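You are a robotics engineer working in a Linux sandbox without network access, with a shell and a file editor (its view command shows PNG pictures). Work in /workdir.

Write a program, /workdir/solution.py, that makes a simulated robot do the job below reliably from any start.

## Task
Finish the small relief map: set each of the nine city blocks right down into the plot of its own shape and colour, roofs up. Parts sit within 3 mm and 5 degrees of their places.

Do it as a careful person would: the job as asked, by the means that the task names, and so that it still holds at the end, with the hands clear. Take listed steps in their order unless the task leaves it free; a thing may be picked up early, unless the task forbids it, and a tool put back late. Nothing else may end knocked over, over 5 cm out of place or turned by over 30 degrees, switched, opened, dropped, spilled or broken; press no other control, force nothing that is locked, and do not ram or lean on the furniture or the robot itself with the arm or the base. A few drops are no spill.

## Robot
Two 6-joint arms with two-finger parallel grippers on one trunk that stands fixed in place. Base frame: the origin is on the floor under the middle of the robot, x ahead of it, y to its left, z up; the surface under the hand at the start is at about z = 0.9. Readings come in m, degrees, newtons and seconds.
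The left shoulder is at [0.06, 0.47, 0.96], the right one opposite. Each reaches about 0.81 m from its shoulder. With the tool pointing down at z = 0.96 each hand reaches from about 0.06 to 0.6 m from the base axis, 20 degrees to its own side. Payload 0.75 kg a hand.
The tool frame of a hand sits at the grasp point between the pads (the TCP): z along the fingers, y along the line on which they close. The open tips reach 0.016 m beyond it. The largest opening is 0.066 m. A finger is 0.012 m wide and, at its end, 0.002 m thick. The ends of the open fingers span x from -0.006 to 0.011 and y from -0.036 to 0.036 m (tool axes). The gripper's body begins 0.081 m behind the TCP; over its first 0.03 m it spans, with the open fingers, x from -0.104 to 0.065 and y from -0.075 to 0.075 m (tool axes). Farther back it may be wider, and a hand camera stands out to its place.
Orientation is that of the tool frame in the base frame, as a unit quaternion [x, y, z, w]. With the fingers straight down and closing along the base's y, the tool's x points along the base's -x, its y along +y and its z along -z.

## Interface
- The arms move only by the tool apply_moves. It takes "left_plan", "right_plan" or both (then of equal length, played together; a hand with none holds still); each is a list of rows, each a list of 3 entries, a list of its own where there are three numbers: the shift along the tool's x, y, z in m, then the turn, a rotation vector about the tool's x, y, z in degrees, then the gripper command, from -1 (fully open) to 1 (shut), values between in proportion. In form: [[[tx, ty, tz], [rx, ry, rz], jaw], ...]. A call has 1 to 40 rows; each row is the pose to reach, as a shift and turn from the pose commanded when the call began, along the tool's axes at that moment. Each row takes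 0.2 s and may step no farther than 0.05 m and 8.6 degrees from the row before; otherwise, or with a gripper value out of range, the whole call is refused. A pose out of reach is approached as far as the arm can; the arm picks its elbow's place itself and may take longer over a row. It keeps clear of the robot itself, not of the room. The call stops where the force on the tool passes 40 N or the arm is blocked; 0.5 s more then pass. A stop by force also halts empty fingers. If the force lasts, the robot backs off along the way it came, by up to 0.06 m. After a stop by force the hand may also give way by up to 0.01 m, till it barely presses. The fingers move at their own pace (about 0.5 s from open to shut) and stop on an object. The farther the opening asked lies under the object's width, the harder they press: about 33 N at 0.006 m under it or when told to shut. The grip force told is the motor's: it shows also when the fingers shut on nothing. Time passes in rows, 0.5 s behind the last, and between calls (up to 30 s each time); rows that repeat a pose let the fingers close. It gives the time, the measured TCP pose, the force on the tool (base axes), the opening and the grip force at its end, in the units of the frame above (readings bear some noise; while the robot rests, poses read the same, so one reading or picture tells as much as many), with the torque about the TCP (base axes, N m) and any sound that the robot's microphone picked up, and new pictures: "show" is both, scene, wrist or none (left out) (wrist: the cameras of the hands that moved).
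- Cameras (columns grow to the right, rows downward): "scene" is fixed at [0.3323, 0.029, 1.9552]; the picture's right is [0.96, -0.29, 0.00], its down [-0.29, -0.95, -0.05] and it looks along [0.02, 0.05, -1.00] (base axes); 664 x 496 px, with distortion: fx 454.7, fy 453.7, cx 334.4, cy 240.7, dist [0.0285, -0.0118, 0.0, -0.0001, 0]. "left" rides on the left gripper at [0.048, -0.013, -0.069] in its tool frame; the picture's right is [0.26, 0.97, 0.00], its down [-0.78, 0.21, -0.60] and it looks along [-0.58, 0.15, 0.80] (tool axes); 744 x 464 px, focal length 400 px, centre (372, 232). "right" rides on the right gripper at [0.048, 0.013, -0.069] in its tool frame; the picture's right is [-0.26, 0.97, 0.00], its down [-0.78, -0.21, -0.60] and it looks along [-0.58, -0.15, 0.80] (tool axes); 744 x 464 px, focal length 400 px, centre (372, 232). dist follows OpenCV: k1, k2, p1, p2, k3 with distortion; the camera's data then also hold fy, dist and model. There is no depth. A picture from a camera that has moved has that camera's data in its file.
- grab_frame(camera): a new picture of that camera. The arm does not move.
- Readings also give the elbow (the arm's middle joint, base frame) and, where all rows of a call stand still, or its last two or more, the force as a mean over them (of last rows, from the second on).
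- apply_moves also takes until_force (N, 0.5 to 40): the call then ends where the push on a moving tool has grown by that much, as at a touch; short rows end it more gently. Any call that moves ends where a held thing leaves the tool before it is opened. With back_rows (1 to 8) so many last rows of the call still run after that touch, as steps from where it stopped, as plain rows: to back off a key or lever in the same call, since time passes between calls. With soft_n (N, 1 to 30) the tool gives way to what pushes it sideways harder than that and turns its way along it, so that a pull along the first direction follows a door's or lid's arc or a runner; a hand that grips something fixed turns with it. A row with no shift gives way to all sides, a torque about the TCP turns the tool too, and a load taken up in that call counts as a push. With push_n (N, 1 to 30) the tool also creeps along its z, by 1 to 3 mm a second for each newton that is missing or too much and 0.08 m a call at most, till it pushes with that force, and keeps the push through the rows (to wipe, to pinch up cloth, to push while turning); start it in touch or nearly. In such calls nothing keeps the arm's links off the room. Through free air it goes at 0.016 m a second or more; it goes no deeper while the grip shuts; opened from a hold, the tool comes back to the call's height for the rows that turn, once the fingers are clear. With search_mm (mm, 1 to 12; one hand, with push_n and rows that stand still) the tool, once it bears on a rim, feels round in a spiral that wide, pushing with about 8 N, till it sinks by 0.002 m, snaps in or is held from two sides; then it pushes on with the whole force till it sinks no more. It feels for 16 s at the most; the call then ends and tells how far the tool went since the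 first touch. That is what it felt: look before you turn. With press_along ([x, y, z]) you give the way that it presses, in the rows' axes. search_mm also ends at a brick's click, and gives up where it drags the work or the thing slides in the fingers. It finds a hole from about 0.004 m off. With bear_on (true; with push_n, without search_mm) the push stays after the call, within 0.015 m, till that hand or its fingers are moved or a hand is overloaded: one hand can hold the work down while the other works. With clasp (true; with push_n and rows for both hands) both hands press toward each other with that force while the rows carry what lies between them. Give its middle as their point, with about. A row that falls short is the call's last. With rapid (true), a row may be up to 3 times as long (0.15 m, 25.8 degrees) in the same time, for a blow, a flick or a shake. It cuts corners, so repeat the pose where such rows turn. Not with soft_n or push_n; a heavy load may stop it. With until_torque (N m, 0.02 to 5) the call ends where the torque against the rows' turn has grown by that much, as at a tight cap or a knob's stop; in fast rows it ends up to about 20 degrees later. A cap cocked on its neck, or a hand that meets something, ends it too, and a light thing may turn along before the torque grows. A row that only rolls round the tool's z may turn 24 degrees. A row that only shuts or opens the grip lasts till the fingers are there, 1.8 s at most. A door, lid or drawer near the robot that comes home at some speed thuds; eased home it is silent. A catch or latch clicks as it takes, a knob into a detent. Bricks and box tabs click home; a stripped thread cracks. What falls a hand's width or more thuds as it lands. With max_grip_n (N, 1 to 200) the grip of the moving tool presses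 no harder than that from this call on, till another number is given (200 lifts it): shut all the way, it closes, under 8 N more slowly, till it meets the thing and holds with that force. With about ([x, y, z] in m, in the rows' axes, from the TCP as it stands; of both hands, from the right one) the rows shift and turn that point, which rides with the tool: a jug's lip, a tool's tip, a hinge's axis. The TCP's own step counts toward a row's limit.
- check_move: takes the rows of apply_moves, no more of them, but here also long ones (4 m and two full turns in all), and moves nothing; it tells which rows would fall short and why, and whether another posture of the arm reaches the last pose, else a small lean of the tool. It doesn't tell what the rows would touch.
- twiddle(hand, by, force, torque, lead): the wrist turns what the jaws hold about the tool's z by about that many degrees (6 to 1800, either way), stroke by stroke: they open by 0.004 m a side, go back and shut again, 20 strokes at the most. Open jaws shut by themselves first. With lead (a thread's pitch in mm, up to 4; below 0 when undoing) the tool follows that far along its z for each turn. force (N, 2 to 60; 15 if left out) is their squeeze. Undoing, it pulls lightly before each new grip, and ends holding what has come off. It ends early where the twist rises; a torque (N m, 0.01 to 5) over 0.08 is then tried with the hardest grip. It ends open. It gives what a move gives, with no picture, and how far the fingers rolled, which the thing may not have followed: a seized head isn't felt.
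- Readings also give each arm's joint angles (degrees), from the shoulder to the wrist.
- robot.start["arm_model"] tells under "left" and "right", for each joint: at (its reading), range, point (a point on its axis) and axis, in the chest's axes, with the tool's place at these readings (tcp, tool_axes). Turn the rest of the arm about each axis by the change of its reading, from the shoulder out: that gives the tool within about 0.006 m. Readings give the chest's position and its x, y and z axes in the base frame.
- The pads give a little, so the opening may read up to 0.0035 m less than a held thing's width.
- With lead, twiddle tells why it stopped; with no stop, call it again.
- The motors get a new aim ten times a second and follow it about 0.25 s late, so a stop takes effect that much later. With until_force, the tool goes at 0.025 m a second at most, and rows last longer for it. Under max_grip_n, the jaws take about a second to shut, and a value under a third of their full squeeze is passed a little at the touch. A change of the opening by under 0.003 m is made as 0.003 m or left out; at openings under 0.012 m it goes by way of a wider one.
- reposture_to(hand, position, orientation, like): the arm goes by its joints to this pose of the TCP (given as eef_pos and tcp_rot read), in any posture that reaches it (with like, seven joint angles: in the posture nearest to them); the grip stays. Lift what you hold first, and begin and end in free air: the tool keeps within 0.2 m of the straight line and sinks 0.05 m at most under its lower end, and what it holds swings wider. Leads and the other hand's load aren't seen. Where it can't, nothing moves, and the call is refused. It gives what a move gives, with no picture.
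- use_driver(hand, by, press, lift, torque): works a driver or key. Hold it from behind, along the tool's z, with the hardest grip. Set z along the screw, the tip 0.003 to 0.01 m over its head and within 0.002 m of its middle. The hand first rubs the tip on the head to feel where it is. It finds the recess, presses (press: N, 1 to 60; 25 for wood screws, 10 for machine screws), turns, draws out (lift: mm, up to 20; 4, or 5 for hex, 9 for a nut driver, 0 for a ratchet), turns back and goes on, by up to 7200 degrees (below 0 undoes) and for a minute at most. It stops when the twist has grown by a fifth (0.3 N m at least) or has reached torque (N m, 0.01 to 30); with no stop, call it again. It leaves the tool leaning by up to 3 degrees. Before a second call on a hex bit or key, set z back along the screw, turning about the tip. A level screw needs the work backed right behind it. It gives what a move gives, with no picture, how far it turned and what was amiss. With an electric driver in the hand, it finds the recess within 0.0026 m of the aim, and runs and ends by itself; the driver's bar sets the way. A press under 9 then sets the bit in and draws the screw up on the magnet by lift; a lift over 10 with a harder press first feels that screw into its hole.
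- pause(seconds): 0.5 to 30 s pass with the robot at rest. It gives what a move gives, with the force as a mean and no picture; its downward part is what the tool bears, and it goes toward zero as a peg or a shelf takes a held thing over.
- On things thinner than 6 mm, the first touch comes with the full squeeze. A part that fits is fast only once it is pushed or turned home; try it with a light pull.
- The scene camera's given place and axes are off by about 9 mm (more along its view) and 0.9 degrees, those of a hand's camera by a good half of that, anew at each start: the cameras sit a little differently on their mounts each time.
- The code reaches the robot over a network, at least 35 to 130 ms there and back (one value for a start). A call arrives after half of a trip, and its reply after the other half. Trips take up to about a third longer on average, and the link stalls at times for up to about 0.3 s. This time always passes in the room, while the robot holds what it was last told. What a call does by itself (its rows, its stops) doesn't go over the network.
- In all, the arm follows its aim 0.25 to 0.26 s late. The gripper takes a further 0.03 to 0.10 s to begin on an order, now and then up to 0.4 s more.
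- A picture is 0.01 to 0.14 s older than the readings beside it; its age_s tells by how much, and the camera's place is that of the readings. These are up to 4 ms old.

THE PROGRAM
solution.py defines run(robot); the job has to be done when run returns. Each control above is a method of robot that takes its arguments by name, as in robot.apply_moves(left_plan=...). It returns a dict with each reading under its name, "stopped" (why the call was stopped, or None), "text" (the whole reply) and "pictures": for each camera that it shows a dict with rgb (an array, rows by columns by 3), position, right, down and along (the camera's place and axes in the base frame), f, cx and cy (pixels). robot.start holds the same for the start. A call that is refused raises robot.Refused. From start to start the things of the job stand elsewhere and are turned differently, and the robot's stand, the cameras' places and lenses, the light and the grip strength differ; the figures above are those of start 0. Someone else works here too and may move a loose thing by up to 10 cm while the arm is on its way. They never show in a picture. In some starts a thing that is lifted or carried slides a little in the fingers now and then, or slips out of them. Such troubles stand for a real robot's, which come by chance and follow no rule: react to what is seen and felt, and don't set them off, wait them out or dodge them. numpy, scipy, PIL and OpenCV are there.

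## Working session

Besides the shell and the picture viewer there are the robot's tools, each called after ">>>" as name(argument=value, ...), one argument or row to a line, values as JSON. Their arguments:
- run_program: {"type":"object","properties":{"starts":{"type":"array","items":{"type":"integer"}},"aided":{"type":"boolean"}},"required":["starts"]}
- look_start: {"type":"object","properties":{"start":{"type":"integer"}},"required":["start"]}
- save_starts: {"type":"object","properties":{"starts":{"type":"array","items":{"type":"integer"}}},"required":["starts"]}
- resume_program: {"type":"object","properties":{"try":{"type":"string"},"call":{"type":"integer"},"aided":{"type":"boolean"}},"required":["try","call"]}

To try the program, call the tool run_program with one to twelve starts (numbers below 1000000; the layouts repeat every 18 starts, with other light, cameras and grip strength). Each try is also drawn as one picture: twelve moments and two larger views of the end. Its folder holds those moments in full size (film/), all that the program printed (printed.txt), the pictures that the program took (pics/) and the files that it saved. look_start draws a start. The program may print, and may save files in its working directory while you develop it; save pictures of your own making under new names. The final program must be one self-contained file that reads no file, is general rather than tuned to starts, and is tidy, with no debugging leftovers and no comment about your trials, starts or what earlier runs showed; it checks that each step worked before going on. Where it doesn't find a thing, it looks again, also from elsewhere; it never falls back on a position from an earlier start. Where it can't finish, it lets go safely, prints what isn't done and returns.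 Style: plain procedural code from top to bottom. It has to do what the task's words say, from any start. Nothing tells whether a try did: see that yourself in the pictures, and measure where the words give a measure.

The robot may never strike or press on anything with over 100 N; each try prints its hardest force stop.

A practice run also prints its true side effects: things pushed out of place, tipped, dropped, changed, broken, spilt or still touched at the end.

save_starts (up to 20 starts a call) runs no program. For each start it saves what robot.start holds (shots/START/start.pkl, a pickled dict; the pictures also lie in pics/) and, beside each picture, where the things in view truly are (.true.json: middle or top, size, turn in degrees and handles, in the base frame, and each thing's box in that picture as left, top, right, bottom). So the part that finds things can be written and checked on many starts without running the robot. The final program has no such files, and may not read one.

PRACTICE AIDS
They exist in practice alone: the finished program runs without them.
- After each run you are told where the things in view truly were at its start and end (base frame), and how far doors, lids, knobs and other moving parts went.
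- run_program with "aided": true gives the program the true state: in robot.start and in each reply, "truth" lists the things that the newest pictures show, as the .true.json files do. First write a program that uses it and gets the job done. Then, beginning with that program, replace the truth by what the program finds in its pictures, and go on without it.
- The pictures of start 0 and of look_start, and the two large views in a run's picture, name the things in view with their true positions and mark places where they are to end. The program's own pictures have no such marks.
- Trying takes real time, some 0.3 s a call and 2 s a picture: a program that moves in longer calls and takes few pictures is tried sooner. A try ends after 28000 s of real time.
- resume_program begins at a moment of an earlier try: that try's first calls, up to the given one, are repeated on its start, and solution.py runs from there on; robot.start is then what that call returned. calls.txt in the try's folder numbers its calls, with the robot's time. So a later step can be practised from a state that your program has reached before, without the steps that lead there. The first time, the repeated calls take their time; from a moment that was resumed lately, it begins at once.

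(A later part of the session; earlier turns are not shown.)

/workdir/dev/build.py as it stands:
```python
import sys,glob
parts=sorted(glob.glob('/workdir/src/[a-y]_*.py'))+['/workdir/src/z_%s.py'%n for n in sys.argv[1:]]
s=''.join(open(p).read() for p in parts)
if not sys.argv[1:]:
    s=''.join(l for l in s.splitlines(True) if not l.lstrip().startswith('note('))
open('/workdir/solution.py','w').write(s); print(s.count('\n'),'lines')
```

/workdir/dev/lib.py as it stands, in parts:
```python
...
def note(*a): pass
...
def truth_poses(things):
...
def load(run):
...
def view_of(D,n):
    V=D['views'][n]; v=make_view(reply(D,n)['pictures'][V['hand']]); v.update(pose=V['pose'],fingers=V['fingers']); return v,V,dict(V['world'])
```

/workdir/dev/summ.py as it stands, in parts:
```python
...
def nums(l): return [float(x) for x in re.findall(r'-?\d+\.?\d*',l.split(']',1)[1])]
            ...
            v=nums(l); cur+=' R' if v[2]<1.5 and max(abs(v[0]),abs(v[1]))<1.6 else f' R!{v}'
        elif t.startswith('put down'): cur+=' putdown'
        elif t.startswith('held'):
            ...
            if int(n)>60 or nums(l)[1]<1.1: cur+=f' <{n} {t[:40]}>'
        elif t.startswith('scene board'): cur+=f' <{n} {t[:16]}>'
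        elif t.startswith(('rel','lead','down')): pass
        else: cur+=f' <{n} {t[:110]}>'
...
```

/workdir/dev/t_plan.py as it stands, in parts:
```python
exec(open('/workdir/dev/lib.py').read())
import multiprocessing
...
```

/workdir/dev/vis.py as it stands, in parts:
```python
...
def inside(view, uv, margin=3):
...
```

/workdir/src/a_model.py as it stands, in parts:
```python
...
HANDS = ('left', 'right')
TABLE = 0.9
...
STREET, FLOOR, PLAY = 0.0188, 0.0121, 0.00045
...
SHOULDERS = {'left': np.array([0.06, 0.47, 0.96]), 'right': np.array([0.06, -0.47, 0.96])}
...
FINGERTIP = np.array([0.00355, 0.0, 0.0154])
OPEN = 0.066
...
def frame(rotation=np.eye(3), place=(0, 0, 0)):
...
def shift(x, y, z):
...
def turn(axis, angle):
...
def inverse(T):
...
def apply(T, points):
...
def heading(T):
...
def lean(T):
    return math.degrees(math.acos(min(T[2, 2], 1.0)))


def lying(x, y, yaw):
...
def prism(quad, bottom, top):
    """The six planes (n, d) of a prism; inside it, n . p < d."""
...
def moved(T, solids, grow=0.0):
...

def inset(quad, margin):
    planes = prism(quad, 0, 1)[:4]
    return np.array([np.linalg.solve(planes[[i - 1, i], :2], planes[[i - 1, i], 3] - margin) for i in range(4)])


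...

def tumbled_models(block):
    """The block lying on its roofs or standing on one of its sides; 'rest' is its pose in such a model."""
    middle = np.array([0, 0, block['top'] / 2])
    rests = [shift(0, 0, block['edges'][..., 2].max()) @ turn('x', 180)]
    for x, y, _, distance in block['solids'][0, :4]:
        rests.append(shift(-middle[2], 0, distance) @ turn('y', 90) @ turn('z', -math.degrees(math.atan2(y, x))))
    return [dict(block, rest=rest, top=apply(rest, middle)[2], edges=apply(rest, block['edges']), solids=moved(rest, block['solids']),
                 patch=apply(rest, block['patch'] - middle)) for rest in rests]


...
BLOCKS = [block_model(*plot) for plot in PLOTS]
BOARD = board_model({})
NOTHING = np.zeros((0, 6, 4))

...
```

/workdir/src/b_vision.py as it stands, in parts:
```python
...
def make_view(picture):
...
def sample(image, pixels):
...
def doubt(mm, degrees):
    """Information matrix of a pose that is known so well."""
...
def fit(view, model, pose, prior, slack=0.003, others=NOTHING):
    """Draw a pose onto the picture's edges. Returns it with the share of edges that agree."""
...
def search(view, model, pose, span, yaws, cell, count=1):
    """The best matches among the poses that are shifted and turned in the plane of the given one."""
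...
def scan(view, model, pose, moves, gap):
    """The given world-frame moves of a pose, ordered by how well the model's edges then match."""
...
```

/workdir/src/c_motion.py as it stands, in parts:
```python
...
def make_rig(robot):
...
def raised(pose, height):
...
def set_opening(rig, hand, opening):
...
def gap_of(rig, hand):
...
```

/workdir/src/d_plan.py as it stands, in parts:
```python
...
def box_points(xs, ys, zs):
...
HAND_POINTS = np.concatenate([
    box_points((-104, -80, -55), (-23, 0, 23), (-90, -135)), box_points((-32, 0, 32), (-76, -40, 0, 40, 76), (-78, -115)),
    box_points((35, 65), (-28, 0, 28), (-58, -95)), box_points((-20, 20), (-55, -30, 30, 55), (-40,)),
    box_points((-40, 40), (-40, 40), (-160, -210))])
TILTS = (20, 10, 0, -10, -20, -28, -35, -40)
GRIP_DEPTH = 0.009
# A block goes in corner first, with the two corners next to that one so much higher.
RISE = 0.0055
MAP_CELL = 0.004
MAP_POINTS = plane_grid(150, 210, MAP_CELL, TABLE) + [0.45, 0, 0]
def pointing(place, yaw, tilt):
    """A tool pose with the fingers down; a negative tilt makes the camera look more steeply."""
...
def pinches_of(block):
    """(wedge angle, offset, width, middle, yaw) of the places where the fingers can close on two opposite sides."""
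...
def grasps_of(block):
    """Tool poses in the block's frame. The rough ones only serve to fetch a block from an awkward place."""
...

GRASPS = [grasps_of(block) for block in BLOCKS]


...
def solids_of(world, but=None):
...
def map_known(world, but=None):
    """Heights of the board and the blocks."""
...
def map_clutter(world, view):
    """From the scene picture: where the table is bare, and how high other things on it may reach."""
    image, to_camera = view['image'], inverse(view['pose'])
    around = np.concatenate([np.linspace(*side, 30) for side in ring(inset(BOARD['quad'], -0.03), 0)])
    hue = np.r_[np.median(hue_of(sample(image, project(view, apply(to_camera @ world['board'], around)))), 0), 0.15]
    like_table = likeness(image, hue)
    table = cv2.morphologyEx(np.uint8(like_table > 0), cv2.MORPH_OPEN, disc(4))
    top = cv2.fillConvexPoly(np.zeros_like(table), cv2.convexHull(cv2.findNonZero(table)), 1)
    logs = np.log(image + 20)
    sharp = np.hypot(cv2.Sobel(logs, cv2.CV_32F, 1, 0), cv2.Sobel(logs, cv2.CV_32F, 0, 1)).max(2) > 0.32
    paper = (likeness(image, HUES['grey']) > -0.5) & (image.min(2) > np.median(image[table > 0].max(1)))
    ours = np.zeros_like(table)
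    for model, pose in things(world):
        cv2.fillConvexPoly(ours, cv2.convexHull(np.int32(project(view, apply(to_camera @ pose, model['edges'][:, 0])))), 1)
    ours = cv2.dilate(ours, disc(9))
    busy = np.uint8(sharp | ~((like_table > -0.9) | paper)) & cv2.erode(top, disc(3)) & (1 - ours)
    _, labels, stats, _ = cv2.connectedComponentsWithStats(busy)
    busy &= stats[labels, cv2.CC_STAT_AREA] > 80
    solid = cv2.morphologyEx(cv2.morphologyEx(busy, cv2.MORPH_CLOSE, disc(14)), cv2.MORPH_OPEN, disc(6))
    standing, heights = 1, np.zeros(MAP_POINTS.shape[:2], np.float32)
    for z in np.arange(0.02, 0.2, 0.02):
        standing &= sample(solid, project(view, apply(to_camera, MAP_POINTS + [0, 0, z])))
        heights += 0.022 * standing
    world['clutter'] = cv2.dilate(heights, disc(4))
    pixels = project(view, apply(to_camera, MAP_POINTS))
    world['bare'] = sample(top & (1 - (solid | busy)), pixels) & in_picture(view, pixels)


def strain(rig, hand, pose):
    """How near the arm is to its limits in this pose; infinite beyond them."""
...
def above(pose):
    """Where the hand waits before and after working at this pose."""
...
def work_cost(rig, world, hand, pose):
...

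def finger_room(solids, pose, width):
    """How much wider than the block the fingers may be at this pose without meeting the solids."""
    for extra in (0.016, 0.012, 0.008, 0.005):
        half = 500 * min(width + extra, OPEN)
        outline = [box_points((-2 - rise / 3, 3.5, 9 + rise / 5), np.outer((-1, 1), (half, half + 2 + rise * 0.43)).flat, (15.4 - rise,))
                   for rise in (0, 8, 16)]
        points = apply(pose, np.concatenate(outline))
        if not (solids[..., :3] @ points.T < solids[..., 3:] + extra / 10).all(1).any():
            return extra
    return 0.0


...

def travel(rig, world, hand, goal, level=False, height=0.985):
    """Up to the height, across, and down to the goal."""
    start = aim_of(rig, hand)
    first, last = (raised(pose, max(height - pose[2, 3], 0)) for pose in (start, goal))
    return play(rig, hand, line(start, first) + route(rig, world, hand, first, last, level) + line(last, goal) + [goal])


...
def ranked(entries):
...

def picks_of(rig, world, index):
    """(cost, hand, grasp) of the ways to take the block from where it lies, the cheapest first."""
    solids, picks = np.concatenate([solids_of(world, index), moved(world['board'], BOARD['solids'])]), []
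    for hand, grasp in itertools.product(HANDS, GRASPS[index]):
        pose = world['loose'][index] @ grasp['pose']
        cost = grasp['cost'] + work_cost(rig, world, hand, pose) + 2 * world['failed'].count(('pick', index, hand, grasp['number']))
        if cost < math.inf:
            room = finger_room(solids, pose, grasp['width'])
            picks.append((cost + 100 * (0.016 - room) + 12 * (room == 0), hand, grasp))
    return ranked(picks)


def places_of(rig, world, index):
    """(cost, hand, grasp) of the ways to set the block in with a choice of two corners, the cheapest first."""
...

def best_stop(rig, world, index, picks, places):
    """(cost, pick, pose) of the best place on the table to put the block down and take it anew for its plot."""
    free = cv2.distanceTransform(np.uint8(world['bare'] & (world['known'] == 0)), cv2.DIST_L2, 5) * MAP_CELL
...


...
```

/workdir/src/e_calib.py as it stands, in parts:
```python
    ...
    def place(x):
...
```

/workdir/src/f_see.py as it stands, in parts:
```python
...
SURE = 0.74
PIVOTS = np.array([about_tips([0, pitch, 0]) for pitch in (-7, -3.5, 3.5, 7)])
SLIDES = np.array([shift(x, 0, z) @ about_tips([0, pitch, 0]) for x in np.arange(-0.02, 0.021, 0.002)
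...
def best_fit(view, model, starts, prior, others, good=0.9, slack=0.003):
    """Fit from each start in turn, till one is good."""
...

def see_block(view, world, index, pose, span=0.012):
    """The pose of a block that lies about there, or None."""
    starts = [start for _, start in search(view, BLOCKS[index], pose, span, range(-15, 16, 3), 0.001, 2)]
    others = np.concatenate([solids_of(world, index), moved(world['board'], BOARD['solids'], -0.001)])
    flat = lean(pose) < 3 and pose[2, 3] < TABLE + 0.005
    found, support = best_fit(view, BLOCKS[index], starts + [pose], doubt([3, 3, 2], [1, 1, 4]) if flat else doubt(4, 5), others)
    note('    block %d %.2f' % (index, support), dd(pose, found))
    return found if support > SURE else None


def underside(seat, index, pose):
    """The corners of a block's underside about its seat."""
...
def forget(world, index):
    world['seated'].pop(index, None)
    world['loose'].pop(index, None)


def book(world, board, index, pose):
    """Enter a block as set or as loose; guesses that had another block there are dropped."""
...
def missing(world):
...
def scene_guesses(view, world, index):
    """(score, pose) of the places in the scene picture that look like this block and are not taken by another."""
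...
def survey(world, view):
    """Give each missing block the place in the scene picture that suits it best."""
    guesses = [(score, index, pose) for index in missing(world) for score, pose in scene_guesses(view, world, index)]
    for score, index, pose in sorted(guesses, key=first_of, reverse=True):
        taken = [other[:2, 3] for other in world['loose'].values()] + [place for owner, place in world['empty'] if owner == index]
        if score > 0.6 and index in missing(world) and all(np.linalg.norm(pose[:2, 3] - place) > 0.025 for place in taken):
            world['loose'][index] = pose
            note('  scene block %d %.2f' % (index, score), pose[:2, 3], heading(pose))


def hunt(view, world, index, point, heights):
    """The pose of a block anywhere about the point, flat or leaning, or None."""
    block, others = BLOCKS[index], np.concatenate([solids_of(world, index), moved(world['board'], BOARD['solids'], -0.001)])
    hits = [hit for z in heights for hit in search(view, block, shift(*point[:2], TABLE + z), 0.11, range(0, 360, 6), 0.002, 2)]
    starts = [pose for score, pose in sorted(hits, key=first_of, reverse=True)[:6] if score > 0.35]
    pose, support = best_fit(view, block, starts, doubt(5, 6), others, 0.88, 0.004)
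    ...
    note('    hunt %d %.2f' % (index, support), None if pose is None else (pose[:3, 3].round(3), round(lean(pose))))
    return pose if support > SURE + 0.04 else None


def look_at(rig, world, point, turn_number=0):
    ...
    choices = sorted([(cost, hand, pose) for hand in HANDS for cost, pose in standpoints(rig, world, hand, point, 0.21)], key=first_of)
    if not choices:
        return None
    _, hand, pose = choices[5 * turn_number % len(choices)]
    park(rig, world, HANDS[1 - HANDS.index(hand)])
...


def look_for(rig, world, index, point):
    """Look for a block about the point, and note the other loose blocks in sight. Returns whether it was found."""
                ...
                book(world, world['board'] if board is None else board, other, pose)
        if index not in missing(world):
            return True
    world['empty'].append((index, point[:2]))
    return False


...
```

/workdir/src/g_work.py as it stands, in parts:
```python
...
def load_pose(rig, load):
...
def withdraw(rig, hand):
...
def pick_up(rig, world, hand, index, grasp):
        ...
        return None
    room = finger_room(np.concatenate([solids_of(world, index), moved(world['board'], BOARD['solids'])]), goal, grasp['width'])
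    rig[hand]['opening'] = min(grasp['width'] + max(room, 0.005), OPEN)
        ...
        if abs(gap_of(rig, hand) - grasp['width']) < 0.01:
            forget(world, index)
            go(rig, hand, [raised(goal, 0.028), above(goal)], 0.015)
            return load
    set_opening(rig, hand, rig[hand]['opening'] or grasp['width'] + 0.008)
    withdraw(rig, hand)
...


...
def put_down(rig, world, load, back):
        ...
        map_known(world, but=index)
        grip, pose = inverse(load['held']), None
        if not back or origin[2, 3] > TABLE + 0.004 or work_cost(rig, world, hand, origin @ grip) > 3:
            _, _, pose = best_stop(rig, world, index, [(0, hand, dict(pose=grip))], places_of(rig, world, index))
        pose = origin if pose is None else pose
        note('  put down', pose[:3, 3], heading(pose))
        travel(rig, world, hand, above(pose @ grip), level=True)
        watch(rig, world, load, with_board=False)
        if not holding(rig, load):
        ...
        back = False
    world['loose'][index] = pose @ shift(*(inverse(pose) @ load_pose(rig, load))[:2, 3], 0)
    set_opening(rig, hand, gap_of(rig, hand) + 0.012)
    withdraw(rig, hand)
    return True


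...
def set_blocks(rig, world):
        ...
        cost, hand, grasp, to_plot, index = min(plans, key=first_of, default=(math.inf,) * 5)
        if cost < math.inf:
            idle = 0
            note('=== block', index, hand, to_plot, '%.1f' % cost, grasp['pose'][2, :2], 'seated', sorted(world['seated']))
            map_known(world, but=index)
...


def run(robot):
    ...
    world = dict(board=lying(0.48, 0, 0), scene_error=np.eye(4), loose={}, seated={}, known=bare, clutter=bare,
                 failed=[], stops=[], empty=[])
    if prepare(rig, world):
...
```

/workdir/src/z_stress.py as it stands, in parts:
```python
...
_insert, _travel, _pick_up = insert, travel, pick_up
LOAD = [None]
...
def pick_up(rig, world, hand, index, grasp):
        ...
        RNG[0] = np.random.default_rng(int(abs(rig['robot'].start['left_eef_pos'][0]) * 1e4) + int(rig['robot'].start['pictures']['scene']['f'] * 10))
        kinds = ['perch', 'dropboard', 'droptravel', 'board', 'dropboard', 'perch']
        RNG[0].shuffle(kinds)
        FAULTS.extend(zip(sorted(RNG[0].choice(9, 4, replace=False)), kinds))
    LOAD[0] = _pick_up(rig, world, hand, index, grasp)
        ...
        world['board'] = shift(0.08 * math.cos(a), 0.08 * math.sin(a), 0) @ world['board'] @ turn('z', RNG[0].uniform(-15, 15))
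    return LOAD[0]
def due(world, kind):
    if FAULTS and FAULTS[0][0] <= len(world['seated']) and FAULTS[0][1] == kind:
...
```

View /workdir/dev/m.png

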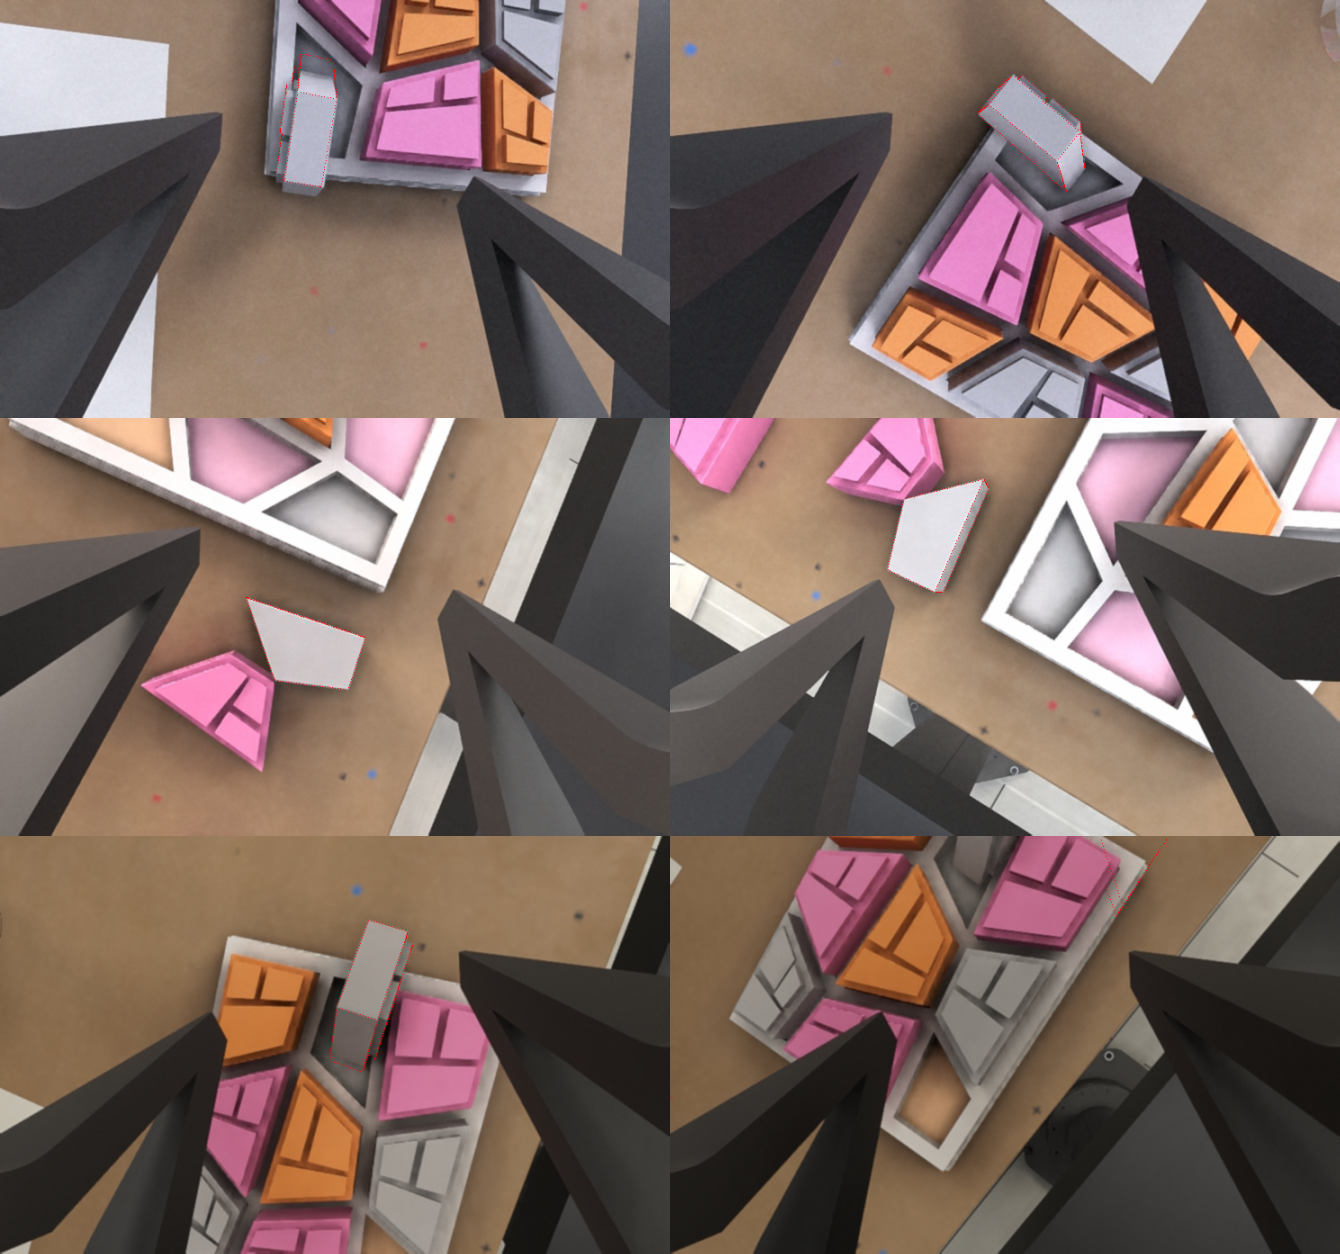

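```bash
cd /workdir && python - <<'E'
def sub(path, old, new):
    s=open(path).read()
    assert s.count(old)==1, (path, old, s.count(old))
    open(path,'w').write(s.replace(old,new))
A,P,S,G='src/a_model.py','src/d_plan.py','src/f_see.py','src/g_work.py'
sub(A,"def inset(quad, margin):",'''def inside(solids, points, margin=0.0):
    return (solids[..., :3] @ points.T < solids[..., 3:] + margin).all(1).any()


def inset(quad, margin):''')
sub(A,"math.acos(min(T[2, 2], 1.0)))","math.acos(np.clip(T[2, 2], -1, 1)))")
sub(A,"NOTHING = np","BASE = prism(BOARD['quad'], -0.01, FLOOR)[None]\nNOTHING = np")
sub(P,"GRASPS = [grasps_of(block) for block in BLOCKS]\n",'''def turning_grasps_of(block):
    """Tool poses all round a block that has fallen over: on two of its sides, or on its roofs and its underside."""
    sides, thickness, grasps = block['solids'][0, :4], block['edges'][..., 2].max() - 0.001, []
    pinches = [pinch for pinch in pinches_of(block) if not pinch[1]]
    for flip, angle in itertools.product((0, 180), range(0, 360, 10)):
        depth = 1 / (sides[:, :3] @ turn('z', angle)[:3, 0] / sides[:, 3]).max()
        flat = turn('z', angle) @ shift(max(depth - 0.016, 0), 0, thickness / 2) @ turn('y', -90) @ turn('z', 90 + flip)
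        for pose, width, wedge in [(flat, thickness, 0)] + [(pointing([*middle, block['top'] / 2], yaw + flip, angle), width, wedge)
                                                           for wedge, _, width, middle, yaw in pinches]:
            grasps.append(dict(number=-1 - len(grasps), pose=pose @ shift(*-FINGERTIP), width=width, cost=(wedge / 18) ** 2))
    return grasps


GRASPS = [grasps_of(block) for block in BLOCKS]
TURNING_GRASPS = [turning_grasps_of(block) for block in BLOCKS]
''')
sub(P,'''def finger_room(solids, pose, width):
    """How much wider than the block the fingers may be at this pose without meeting the solids."""
    for extra in (0.016, 0.012, 0.008, 0.005):
        half = 500 * min(width + extra, OPEN)
        outline = [box_points((-2 - rise / 3, 3.5, 9 + rise / 5), np.outer((-1, 1), (half, half + 2 + rise * 0.43)).flat, (15.4 - rise,))
                   for rise in (0, 8, 16)]
        points = apply(pose, np.concatenate(outline))
        if not (solids[..., :3] @ points.T < solids[..., 3:] + extra / 10).all(1).any():
            return extra
    return 0.0
''','''def finger_points(pose, opening):
    half = 500 * min(opening, OPEN)
    outline = [box_points((-2 - rise / 3, 3.5, 9 + rise / 5), np.outer((-1, 1), (half, half + 2 + rise * 0.43)).flat, (15.4 - rise,))
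               for rise in (0, 8, 16)]
    return apply(pose, np.concatenate(outline))


def off_table(pose, width):
    """Whether the hand stays off the table when its fingers stand round something this wide."""
    return apply(pose, HAND_POINTS)[:, 2].min() > TABLE + 0.008 and finger_points(pose, width + 0.012)[:, 2].min() > TABLE + 0.0005


def finger_room(world, index, pose, width):
    """How much wider than the block the fingers may be at this pose without meeting the board or another block."""
    solids = np.concatenate([solids_of(world, index), moved(world['board'], BOARD['solids'])])
    return next((extra for extra in (0.016, 0.012, 0.008, 0.005) if not inside(solids, finger_points(pose, width + extra), extra / 10)), 0)
''')
sub(P,'''def picks_of(rig, world, index):
    """(cost, hand, grasp) of the ways to take the block from where it lies, the cheapest first."""
    solids, picks = np.concatenate([solids_of(world, index), moved(world['board'], BOARD['solids'])]), []
    for hand, grasp in itertools.product(HANDS, GRASPS[index]):
''','''def picks_of(rig, world, index, grasps):
    """(cost, hand, grasp) of the ways to take the block from where it lies, the cheapest first."""
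    picks = []
    for hand, grasp in itertools.product(HANDS, grasps):
''')
sub(P,'''        if cost < math.inf:
            room = finger_room(solids, pose, grasp['width'])
''','''        if cost < math.inf and off_table(pose, grasp['width']):
            room = finger_room(world, index, pose, grasp['width'])
''')
s=open(P).read()
i=s.index('def best_stop(')
s=s[:i]+'''def free_spots(world, index, hands, margin):
    """Places on the bare table with room for the block, those that suit these hands first."""
    free = cv2.distanceTransform(np.uint8(world['bare'] & (world['known'] == 0)), cv2.DIST_L2, 5) * MAP_CELL
    room = free[::4, ::4] - np.linalg.norm(BLOCKS[index]['quad'], axis=1).max()
    spots, room = MAP_POINTS[::4, ::4, :2][room > 0.008], room[room > 0.008]
    reach = np.max([np.abs(np.linalg.norm(spots - SHOULDERS[hand][:2], axis=1) - 0.43) for hand in hands], 0)
    way = np.linalg.norm(spots - world['board'][:2, 3], axis=1)
    return spots[np.argsort(reach + 0.2 * way + 3 * np.maximum(margin - room, 0))]


def best_stop(rig, world, index, picks, places):
    """(cost, pick, pose) of the best place on the table to put the block down and take it anew for its plot."""
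    best = (math.inf, None, None)
    for hands in sorted({(pick[1], place[1]) for pick in picks for place in places}):
        first, second = ([entry for entry in entries if entry[1] == hand][:16] for entries, hand in zip((picks, places), hands))
        if first[0][0] + second[0][0] > best[0]:
            continue
        for (x, y), yaw in itertools.product(free_spots(world, index, hands, 0.02)[:12], range(0, 360, 15)):
            pose = lying(x, y, yaw)
            ahead = min(cost + grasp['cost'] + work_cost(rig, world, hand, pose @ grasp['pose']) for cost, hand, grasp in second)
            for pick in [pick for pick in first if ahead + pick[0] < best[0]]:
                cost = ahead + pick[0] + work_cost(rig, world, pick[1], pose @ pick[2]['pose'])
                best = min(best, (cost, pick, pose), key=first_of)
    return best


def best_turn(rig, world, index, picks):
    """(cost, pick, pose) of the best way to let a fallen block go with its roofs turned up as far as the hand can lean."""
    ways, best = [], (math.inf, None, None)
    for pick, tilt, roll in itertools.product(picks, range(-60, 61, 10), range(-45, 46, 15)):
        pose = frame((pointing((0, 0, 0), 0, tilt) @ turn('x', roll) @ inverse(pick[2]['pose']))[:3, :3])
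        pose = raised(pose, TABLE - apply(pose, BLOCKS[index]['edges'][:, 0])[:, 2].min())
        ways.append((pick[0] + 15 * (1 - pose[2, 2]) + 60 * (pose[2, 3] - TABLE) + math.hypot(tilt, roll) / 60, pick, pose))
    spots = {hand: free_spots(world, index, [hand], 0.05)[:6] for hand in HANDS}
    for cost, pick, pose in ranked(ways):
        if cost < best[0] and off_table(pose @ pick[2]['pose'], pick[2]['width']):
            for (x, y), yaw in itertools.product(spots[pick[1]], range(0, 360, 20)):
                placed = shift(x, y, 0) @ turn('z', yaw) @ pose
                best = min(best, (cost + work_cost(rig, world, pick[1], placed @ pick[2]['pose']), pick, placed), key=first_of)
    return best


def plan_block(rig, world, index):
    """(cost, hand, grasp, whether that grasp goes straight to the plot) for the next carry of a block."""
    map_known(world, but=index)
    picks = picks_of(rig, world, index, GRASPS[index]) if lean(world['loose'][index]) < 50 else []
    places, delay = places_of(rig, world, index), 4 + 3 * world['stops'].count(index)
    plans = [(cost + more, hand, grasp, True) for cost, hand, grasp in picks for more, other, same in places if other == hand and same is grasp]
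    best, stop = min(plans, key=first_of, default=(math.inf, None, None, False)), (math.inf, None, None)
    if not picks:
        stop = best_turn(rig, world, index, picks_of(rig, world, index, TURNING_GRASPS[index]))
    elif places and best[0] > delay + picks[0][0] + places[0][0]:
        stop = best_stop(rig, world, index, picks, places)
    return (stop[0] + delay, *stop[1][1:], False) if stop[0] + delay < best[0] else best
'''
open(P,'w').write(s)

sub(S,'''    starts = [start for _, start in search(view, BLOCKS[index], pose, span, range(-15, 16, 3), 0.001, 2)]
    others = np.concatenate([solids_of(world, index), moved(world['board'], BOARD['solids'], -0.001)])
    flat = lean(pose) < 3 and pose[2, 3] < TABLE + 0.005
    found, support = best_fit(view, BLOCKS[index], starts + [pose], doubt([3, 3, 2], [1, 1, 4]) if flat else doubt(4, 5), others)
''','''    block, flat = BLOCKS[index], lean(pose) < 3 and pose[2, 3] < TABLE + 0.005
    if lean(pose) < 40:
        starts = [start for _, start in search(view, block, pose, span, range(-15, 16, 3), 0.001, 2)]
    else:
        starts = list(scan(view, block, pose, NUDGES, 5)[:6])
    found, support = best_fit(view, block, starts + [pose], doubt([3, 3, 2], [1, 1, 4]) if flat else doubt(4, 5), covers(world, index))
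''')
sub(S,'''def see_block(view''','''def covers(world, index):
    """The solids that may hide a part of this block."""
    return np.concatenate([solids_of(world, index), moved(world['board'], BOARD['solids'], -0.001)])


def see_block(view''')
sub(S,"PIVOTS = np","NUDGES = np.array([shift(*way) for way in np.mgrid[-8:9:2, -8:9:2, -8:9:2].reshape(3, -1).T / 1000])\nPIVOTS = np")
sub(S,'''def hunt(view, world, index, point, heights):
    """The pose of a block anywhere about the point, flat or leaning, or None."""
    block, others = BLOCKS[index], np.concatenate([solids_of(world, index), moved(world['board'], BOARD['solids'], -0.001)])
''','''def possible(world, index, pose):
    """Whether a block can lie like this without being sunk in the table, the board or a block that is set."""
    block, solids = BLOCKS[index], [BASE] + [moved(seat, BLOCKS[other]['solids']) for other, seat in world['seated'].items()]
    sunk = inside(moved(world['board'], np.concatenate(solids)), apply(pose, block['patch'] * [1, 1, 0.5]))
    return not sunk and apply(pose, block['edges'][:, 0])[:, 2].min() > TABLE - 0.006


def hunt(view, world, index, point, heights):
    """The pose of a block anywhere about the point, flat or leaning, or None."""
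    block, others = BLOCKS[index], covers(world, index)
''')
sub(S,"if score > 0.35]","if score > 0.35 and possible(world, index, pose)]")
sub(S,'''    return pose if support > SURE + 0.04 else None

''','''    return pose if support > SURE + 0.04 and possible(world, index, pose) else None


def hunt_fallen(views, world, index, point):
    """The pose of a block that has fallen over about the point, if two pictures agree on it, or None."""
    block, others, best = BLOCKS[index], covers(world, index), (0, None)
    tiles = [shift(point[0] + x, point[1] + y, TABLE + z) for x in (-0.07, 0, 0.07) for y in (-0.07, 0, 0.07) for z in (0, 0.016)]
    for view, second in (views, views[::-1]):
        hits = [(score, pose @ model['rest']) for model in fallen_models(block) for tile in tiles
                for score, pose in search(view, model, tile, 0.038, range(0, 360, 8), 0.002, 2)]
        for _, start in sorted([hit for hit in hits if possible(world, index, hit[1])], key=first_of, reverse=True)[:60]:
            pose, support = fit(view, block, start, doubt(8, 10), 0.005, others)
            if support > 0.55:
                pose, again = fit(second, block, pose, doubt(5, 5), 0.006, others)
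                pose, support = fit(view, block, pose, doubt(2, 3), 0.003, others)
                best = max(best, ((support + again) / 2 * possible(world, index, pose), pose), key=first_of)
    note('    fallen %d %.2f' % (index, best[0]), None if best[1] is None else (best[1][:3, 3].round(3), round(lean(best[1]))))
    return best[1] if best[0] > SURE + 0.04 else None

''')
sub(A,"def tumbled_models","def fallen_models")
sub(S,'''    forget(world, index)
    for turn_number in range(2):
''','''    forget(world, index)
    views = []
    for turn_number in range(3):
''')
sub(S,'''        if index not in missing(world):
            return True
    world['empty']''','''        views.append(view)
        pose = hunt_fallen(views[-2:], world, index, point) if index in missing(world) and turn_number else None
        if pose is not None:
            book(world, world['board'], index, pose)
        if index not in missing(world):
            return True
    world['empty']''')
sub(S,'''    world['loose'].pop(index, None)
''','''    world['loose'].pop(index, None)
    world['guessed'].discard(index)
''')
sub(S,'''    """Give each missing block the place in the scene picture that suits it best."""
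    guesses = [(score, index, pose) for index in missing(world) for score, pose in scene_guesses(view, world, index)]
    for score, index, pose in sorted(guesses, key=first_of, reverse=True):
        taken = [other[:2, 3] for other in world['loose'].values()] + [place for owner, place in world['empty'] if owner == index]
        if score > 0.6 and index in missing(world) and all(np.linalg.norm(pose[:2, 3] - place) > 0.025 for place in taken):
            world['loose'][index] = pose
''','''    """Give each missing block the place in the scene picture that suits it best; one that got lost is sought nearby first."""
    guesses = []
    for index in missing(world):
        searched = [place for owner, place in world['empty'] if owner == index]
        for score, pose in scene_guesses(view, world, index):
            ways = [np.linalg.norm(pose[:2, 3] - place) for place in searched]
            if score > 0.6 and min(ways, default=1) > 0.04:
                guesses.append((score - 2 * sum(ways[:1]), index, pose))
    for score, index, pose in sorted(guesses, key=first_of, reverse=True):
        if index in missing(world) and all(np.linalg.norm((pose - other)[:2, 3]) > 0.025 for other in world['loose'].values()):
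            world['loose'][index] = pose
            world['guessed'].add(index)
''')
sub(S,"    if not choices:\n        return None\n","    choices = [choice for choice in choices if choice[0] < 6]\n    if not choices:\n        return None\n")

sub(G,"> 0.02\n","> 0.012\n")
sub(G,"finger_room(np.concatenate([solids_of(world, index), moved(world['board'], BOARD['solids'])]), goal, grasp['width'])","finger_room(world, index, goal, grasp['width'])")
sub(G,'''        grip, pose = inverse(load['held']), None
        if not back or origin[2, 3] > TABLE + 0.004 or work_cost(rig, world, hand, origin @ grip) > 3:
            _, _, pose = best_stop(rig, world, index, [(0, hand, dict(pose=grip))], places_of(rig, world, index))
        pose = origin if pose is None else pose
        note('  put down', pose[:3, 3], heading(pose))
        travel(rig, world, hand, above(pose @ grip), level=True)
''','''        grip, pose = inverse(load['held']), lying(*origin[:2, 3], heading(origin))
        picks = [(0, hand, dict(pose=grip, width=gap_of(rig, hand)))]
        if not back or (origin - pose)[2, 3] > 0.004 or work_cost(rig, world, hand, pose @ grip) > 3:
            pose = best_stop(rig, world, index, picks, places_of(rig, world, index))[2]
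        pose = best_turn(rig, world, index, picks)[2] if pose is None else pose
        pose = origin if pose is None else pose
        note('  put down', pose[:3, 3], heading(pose), round(lean(pose)))
        travel(rig, world, hand, above(pose @ grip), level=True, height=CRUISE + 0.035 * (lean(origin) > 20))
''')
sub(G,'''    world['loose'][index] = pose @ shift(*(inverse(pose) @ load_pose(rig, load))[:2, 3], 0)
    set_opening(rig, hand, gap_of(rig, hand) + 0.012)
    withdraw(rig, hand)
''','''    world['loose'][index] = shift(*(load_pose(rig, load) - pose)[:2, 3], 0) @ pose
    set_opening(rig, hand, gap_of(rig, hand) + 0.012)
    withdraw(rig, hand)
    if lean(pose) > 3:
        look_for(rig, world, index, pose[:3, 3])
''')
sub(P,"height=0.985)","height=CRUISE)")
sub(P,"GRIP_DEPTH = 0.009\n","CRUISE = TABLE + 0.085\nGRIP_DEPTH = 0.009\n")
sub(G,'''        if cost < math.inf:
            idle = 0
''','''        if index in world['guessed'] and cost > 10:
            look_for(rig, world, index, world['loose'][index][:3, 3])
        elif cost < math.inf:
            idle = 0
''')
sub(G,"failed=[], stops=[], empty=[])","guessed=set(), failed=[], stops=[], empty=[])")
sub('dev/lib.py',"return v,V,dict(V['world'])","return v,V,dict({k:(x.copy() if isinstance(x,dict) else x) for k,x in V['world'].items()},guessed=set())")
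E
cat > dev/t2.py <<'E'
exec(open('/workdir/dev/lib.py').read())
class R: pass
def gname(T):
    return 'tilt %d roll %d'%(round(math.degrees(math.asin(T[2,0]))),round(math.degrees(math.asin(T[2,1]))))
rng=np.random.default_rng(0)
for s in (0,2,7,9,12,15):
    st=pickle.load(open(f'shots/{s}/start.pkl','rb')); tr=truth_poses(json.load(open(f'shots/{s}/pics/000_scene.true.json'))['things'])
    v=make_view(st['pictures']['scene']); rb=R(); rb.start=st; rig=make_rig(rb)
    c=search(v,BOARD,tr['board'],0.04,range(-4,5,2),0.003); T,sup=fit(v,BOARD,c[0][1],doubt([5,5,3],[.3,.3,3]),0.005)
    v['pose']=tr['board']@inverse(lying(*T[:2,3],heading(T)))@v['pose']
    world=dict(board=tr.pop('board'),loose=tr,seated={},failed=[],stops=[]); map_clutter(world,v)
    for b in rng.choice(9,4,replace=False):
        k=rng.choice([0,0,1,2,3,4]); keep=tr[b]; tr[b]=keep@turn('z',rng.uniform(0,360))@fallen_models(BLOCKS[b])[k]['rest']; t0=time.time()
        cost,h,g,d=plan_block(rig,world,b)
        if h is None: print(s,b,k,'FAIL',keep[:2,3])
        else:
            pk=[(0,h,g)]; P=best_stop(rig,world,b,pk,places_of(rig,world,b))[2]
            if P is None: P=best_turn(rig,world,b,pk)[2]
            print(s,b,k,'%.1fs %.1f'%(time.time()-t0,cost),h,'w%.0f'%(g['width']*1000),gname(tr[b]@g['pose']),'->',gname(P@g['pose']),'lean %.0f'%lean(P),P[:3,3])
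        tr[b]=keep
E
OMP_NUM_THREADS=1 python dev/t2.py; OMP_NUM_THREADS=1 python dev/t_plan.py 0 18 | cut -c1-230 > /tmp/plan2.txt; diff <(cut -d' ' -f3- /tmp/plan2.txt | cut -c1-150) <(head -18 /tmp/plan.txt | cut -d' ' -f3- | cut -c1-150) | head; grep -c FAIL /tmp/plan2.txt; grep -o '[0-9][LR][-0-9/]*r([0-9.]*)' /tmp/plan2.txt | tr '\n' ' '
```

```text
0 2 0 0.4s 21.6 right w57 tilt -50 roll 0 -> tilt 50 roll -10 lean 79 [ 0.51 -0.18  0.93]
0 7 2 0.5s 6.9 left w43 tilt 19 roll -20 -> tilt -50 roll 0 lean 20 [0.47 0.22 0.91]
0 5 4 0.4s 5.2 left w33 tilt 33 roll 32 -> tilt -50 roll 0 lean 0 [0.41 0.26 0.9 ]
0 4 2 0.4s 5.9 right w47 tilt 25 roll 32 -> tilt -50 roll 0 lean 10 [ 0.33 -0.31  0.91]
2 8 2 0.5s 4.8 right w51 tilt -50 roll -3 -> tilt 40 roll 0 lean 0 [ 0.47 -0.57  0.9 ]
2 6 0 0.6s 21.0 right w46 tilt -50 roll 0 -> tilt 50 roll 0 lean 80 [ 0.51 -0.44  0.92]
2 1 0 0.4s 21.1 left w43 tilt 30 roll 0 -> tilt -60 roll -21 lean 83 [0.31 0.04 0.94]
2 3 4 0.3s 10.2 left w23 tilt 0 roll 0 -> tilt 0 roll -45 lean 45 [0.33 0.14 0.92]
7 6 3 0.5s 10.2 right w22 tilt 7 roll 0 -> tilt 0 roll -45 lean 45 [ 0.47 -0.34  0.91]
7 3 0 0.3s 20.3 left w50 tilt -50 roll 0 -> tilt 50 roll 19 lean 77 [0.33 0.14 0.94]
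7 0 2 0.4s 7.6 right w37 tilt 33 roll 32 -> tilt -50 roll 0 lean 0 [ 0.46 -0.31  0.9 ]
7 2 3 0.5s 7.3 right w57 tilt 39 roll 13 -> tilt -50 roll 0 lean 0 [ 0.46 -0.33  0.9 ]
9 6 4 0.3s 10.4 right w22 tilt -60 roll 0 -> tilt 0 roll -45 lean 45 [ 0.49 -0.41  0.92]
9 5 0 0.3s 18.8 left w33 tilt 40 roll 0 -> tilt -60 roll -21 lean 73 [0.54 0.34 0.94]
9 8 1 0.4s 10.3 right w22 tilt 0 roll 0 -> tilt 0 roll -45 lean 45 [ 0.49 -0.41  0.92]
9 7 0 0.3s 19.5 left w43 tilt -50 roll 0 -> tilt 50 roll -19 lean 77 [0.52 0.22 0.94]
12 3 0 0.4s 20.0 left w50 tilt -50 roll 0 -> tilt 50 roll 19 lean 77 [0.38 0.18 0.94]
12 0 2 0.4s 8.2 right w37 tilt -17 roll -32 -> tilt 40 roll -11 lean 31 [ 0.49 -0.49  0.91]
12 6 1 0.5s 10.6 right w22 tilt -60 roll 0 -> tilt 0 roll 45 lean 45 [ 0.47 -0.54  0.92]
12 4 0 0.4s 19.2 right w47 tilt 40 roll 0 -> tilt -60 roll 21 lean 73 [ 0.47 -0.54  0.94]
15 1 0 0.3s 18.6 left w43 tilt 40 roll 0 -> tilt -60 roll -21 lean 73 [0.41 0.04 0.94]
15 7 0 0.2s 22.6 right w43 tilt -40 roll 0 -> tilt 50 roll -19 lean 86 [ 0.62 -0.42  0.94]
15 0 3 0.5s 9.6 right w55 tilt 28 roll -18 -> tilt -50 roll 0 lean 10 [ 0.54 -0.52  0.9 ]
15 3 1 0.3s 5.9 left w50 tilt 50 roll 3 -> tilt -40 roll 0 lean 0 [0.39 0.14 0.9 ]
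0
6R10/-12r(9.0) 7L10/12r(9.1) 6R10/-12r(8.7) 2R28/-11r(11.4) 6R28/11r(11.9) 6R28/-11r(10.0) 6R28/0r(10.0) 5L10/12r(9.5) 6R28/0r(10.0) 7L28/18r(13.2) 
```

```bash
cd /workdir && python - <<'E'
def sub(path, old, new):
    s=open(path).read()
    assert s.count(old)==1, (path, old, s.count(old))
    open(path,'w').write(s.replace(old,new))
sub('src/d_plan.py',"    world['bare'] = sample(top & (1 - (solid | busy)), pixels)","    world['bare'] = sample(top & (1 - (solid | busy)) & (ours | ~paper), pixels)")
sub('src/z_stress.py',"""        kinds = ['perch', 'dropboard', 'droptravel', 'board', 'dropboard', 'perch']
""","""        kinds = ['dropboard', 'dropboard', 'dropboard', 'toss', 'toss']
""")
sub('src/z_stress.py',"choice(9, 4, replace=False)","choice(9, 5, replace=False)")
sub('src/z_stress.py',"    return LOAD[0]\n","""    if LOAD[0] and lean(LOAD[0]['origin']) < 5 and due(world, 'toss'):
        place = LOAD[0]['origin'][:3, 3] * [1, 1, 0] + [0, 0, 1.0]
        poses = [pointing(place, yaw, 70) for yaw in range(0, 360, 15)]
        _travel(rig, world, hand, min(poses, key=lambda p: strain(rig, hand, p)), True)
        set_opening(rig, hand, OPEN)
        set_opening(rig, hand, 0)
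    return LOAD[0]
""")
sub('dev/summ.py',"        elif t.startswith(('rel','lead','down')): pass","        elif t.startswith('hunt'):\n            v=nums(l)\n            if v[1]>0.72: cur+=f' <{n} hunt {int(v[0])} {v[1]} L{int(v[-1])}>'\n        elif t.startswith('fallen'): v=nums(l); cur+=f' <{n} FALLEN {v}>'\n        elif t.startswith('!! stopped') and 'left the tool' in t: cur+=' SLIP'\n        elif t.startswith(('rel','lead','down')): pass")
sub('dev/summ.py',"cur+=' putdown'","cur+=' putdown'+(f'(L{int(nums(l)[-1])})' if nums(l)[-1]>3 else '')")
sub('dev/summ.py',"        elif t.startswith('scene board'): cur+=f' <{n} {t[:16]}>'","        elif t.startswith('scene board'): cur+=f' <sb{t[11:16]}>'")
E
python dev/build.py dev stress && python -c "import solution"; OMP_NUM_THREADS=1 python dev/t_plan.py 0 18 | cut -c1-230 > /tmp/plan3.txt; grep -c FAIL /tmp/plan3.txt;  diff <(cut -d' ' -f3- /tmp/plan2.txt) <(cut -d' ' -f3- /tmp/plan3.txt) | grep -c '^>'
```

```text
1570 lines
0
0
```

>>> run_program(
  starts=[0,7,12,3],
)

```text
start 0: the program ran to its end; ended at 1403 s after 659 calls; force stops 0; side effects: none; picture: runs/014_start0/film.png
truly, at the start (base frame, m): small map board middle [0.404, 0.025, 0.909], turned -92.0 degrees; orange city block middle [0.437, -0.279, 0.912], turned 114.0 degrees; grey city block middle [0.497, 0.231, 0.913], turned 135.0 degrees; pink city block middle [0.34, -0.189, 0.912], turned -170.0 degrees; pink city block middle [0.304, 0.298, 0.912], turned 26.0 degrees; orange city block middle [0.34, -0.281, 0.912], turned -7.0 degrees; grey city block middle [0.441, 0.313, 0.913], turned 177.0 degrees; grey city block middle [0.444, -0.387, 0.912], turned 23.0 degrees; pink city block middle [0.356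, 0.192, 0.913], turned 22.0 degrees; orange city block middle [0.512, -0.174, 0.912], turned 9.0 degrees; yellow paint dish middle [0.631, -0.312, 0.918], turned 70.0 degrees
truly, at the end (base frame, m): small map board middle [0.401, 0.029, 0.909], turned -91.0 degrees; orange city block middle [0.345, 0.096, 0.924], turned -91.0 degrees; grey city block middle [0.347, 0.038, 0.925], turned -91.0 degrees; pink city block middle [0.352, -0.029, 0.924], turned -91.0 degrees; pink city block middle [0.402, 0.095, 0.924], turned -90.0 degrees; orange city block middle [0.402, 0.032, 0.924], turned -91.0 degrees; grey city block middle [0.4, -0.031, 0.925], turned -91.0 degrees; grey city block middle [0.458, 0.088, 0.924], turned -91.0 degrees; pink city block middle [0.453, 0.031, 0.925], turned -91.0 degrees; orange city block middle [0.45, -0.032, 0.924], turned -91.0 degrees
All nine blocks sit in their plots.

start 7: the program ran to its end; ended at 1068 s after 546 calls; force stops 0; side effects: none; picture: runs/014_start7/film.png
truly, at the start (base frame, m): small map board middle [0.368, -0.145, 0.909], turned -86.0 degrees; orange city block middle [0.575, -0.35, 0.912], turned 118.0 degrees; grey city block middle [0.456, 0.08, 0.913], turned -40.0 degrees; pink city block middle [0.331, -0.319, 0.912], turned -155.0 degrees; pink city block middle [0.339, 0.147, 0.912], turned -64.0 degrees; orange city block middle [0.32, -0.425, 0.912], turned 4.0 degrees; grey city block middle [0.465, 0.177, 0.913], turned 171.0 degrees; grey city block middle [0.418, -0.456, 0.912], turned 59.0 degrees; pink city block middle [0.305, 0.03, 0.913], turned 168.0 degrees; orange city block middle [0.541, -0.259, 0.912], turned -18.0 degrees; test sheet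 middle [0.66, 0.06, 0.9], its own corners [[0.56, 0.212, 0.9], [0.55, -0.085, 0.9], [0.76, -0.092, 0.9], [0.77, 0.204, 0.902]], 100% lying open; water glass middle [0.674, -0.195, 0.98], turned -90.0 degrees
truly, at the end (base frame, m): small map board middle [0.37, -0.139, 0.909], turned -86.0 degrees; orange city block middle [0.311, -0.077, 0.924], turned -86.0 degrees; grey city block middle [0.317, -0.134, 0.925], turned -86.0 degrees; pink city block middle [0.326, -0.201, 0.924], turned -86.0 degrees; pink city block middle [0.367, -0.073, 0.924], turned -86.0 degrees; orange city block middle [0.371, -0.136, 0.924], turned -86.0 degrees; grey city block middle [0.374, -0.198, 0.925], turned -86.0 degrees; grey city block middle [0.423, -0.076, 0.924], turned -86.0 degrees; pink city block middle [0.423, -0.133, 0.925], turned -86.0 degrees; orange city block middle [0.425, -0.196, 0.924], turned -86.0 degrees
All nine blocks sit in their plots.

start 12: the program ran to its end; ended at 1326 s after 614 calls; force stops 0; side effects: none; picture: runs/014_start12/film.png
truly, at the start (base frame, m): small map board middle [0.468, -0.111, 0.909], turned 0.0 degrees; orange city block middle [0.651, -0.32, 0.912], turned 77.0 degrees; grey city block middle [0.528, 0.079, 0.913], turned 5.0 degrees; pink city block middle [0.373, -0.299, 0.912], turned -172.0 degrees; pink city block middle [0.388, 0.204, 0.912], turned 81.0 degrees; orange city block middle [0.38, -0.424, 0.912], turned -11.0 degrees; grey city block middle [0.55, 0.197, 0.913], turned -146.0 degrees; grey city block middle [0.483, -0.404, 0.912], turned 93.0 degrees; pink city block middle [0.424, 0.07, 0.913], turned 169.0 degrees; orange city block middle [0.483, -0.3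, 0.912], turned 0.0 degrees
truly, at the end (base frame, m): small map board middle [0.469, -0.106, 0.909], turned -1.0 degrees; orange city block middle [0.402, -0.161, 0.924], turned -1.0 degrees; grey city block middle [0.461, -0.159, 0.925], turned -1.0 degrees; pink city block middle [0.527, -0.156, 0.924], turned -1.0 degrees; pink city block middle [0.404, -0.104, 0.924], turned -1.0 degrees; orange city block middle [0.465, -0.106, 0.924], turned -1.0 degrees; grey city block middle [0.528, -0.108, 0.925], turned -1.0 degrees; grey city block middle [0.411, -0.049, 0.924], turned -1.0 degrees; pink city block middle [0.468, -0.055, 0.925], turned -1.0 degrees; orange city block middle [0.53, -0.058, 0.924], turned -1.0 degrees
All nine blocks sit in their plots.

start 3: the program ran to its end; ended at 1647 s after 752 calls; force stops 1, the hardest at 42 N; side effects: none; picture: runs/014_start3/film.png
truly, at the start (base frame, m): small map board middle [0.409, -0.138, 0.909], turned -174.0 degrees; orange city block middle [0.552, -0.323, 0.912], turned 82.0 degrees; grey city block middle [0.435, 0.035, 0.913], turned -78.0 degrees; pink city block middle [0.329, -0.318, 0.912], turned 167.0 degrees; pink city block middle [0.308, 0.108, 0.912], turned 63.0 degrees; orange city block middle [0.325, -0.438, 0.912], turned -2.0 degrees; grey city block middle [0.502, 0.054, 0.913], turned -89.0 degrees; grey city block middle [0.433, -0.456, 0.912], turned 89.0 degrees; pink city block middle [0.319, 0.018, 0.913], turned 169.0 degrees; orange city block middle [0.452, -0.313, 0.912], turned -18.0 degrees; water glass middle [0.674, -0.195, 0.98], turned -90.0 degrees
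truly, at the end (base frame, m): small map board middle [0.432, -0.113, 0.909], turned 177.0 degrees; orange city block middle [0.501, -0.061, 0.924], turned 177.0 degrees; grey city block middle [0.442, -0.06, 0.925], turned 177.0 degrees; pink city block middle [0.375, -0.062, 0.924], turned 178.0 degrees; pink city block middle [0.498, -0.116, 0.924], turned 178.0 degrees; orange city block middle [0.435, -0.114, 0.924], turned 177.0 degrees; grey city block middle [0.373, -0.111, 0.925], turned 177.0 degrees; grey city block middle [0.489, -0.172, 0.924], turned 178.0 degrees; pink city block middle [0.433, -0.165, 0.925], turned 178.0 degrees; orange city block middle [0.37, -0.161, 0.924], turned 177.0 degrees
All nine blocks sit in their plots.
```

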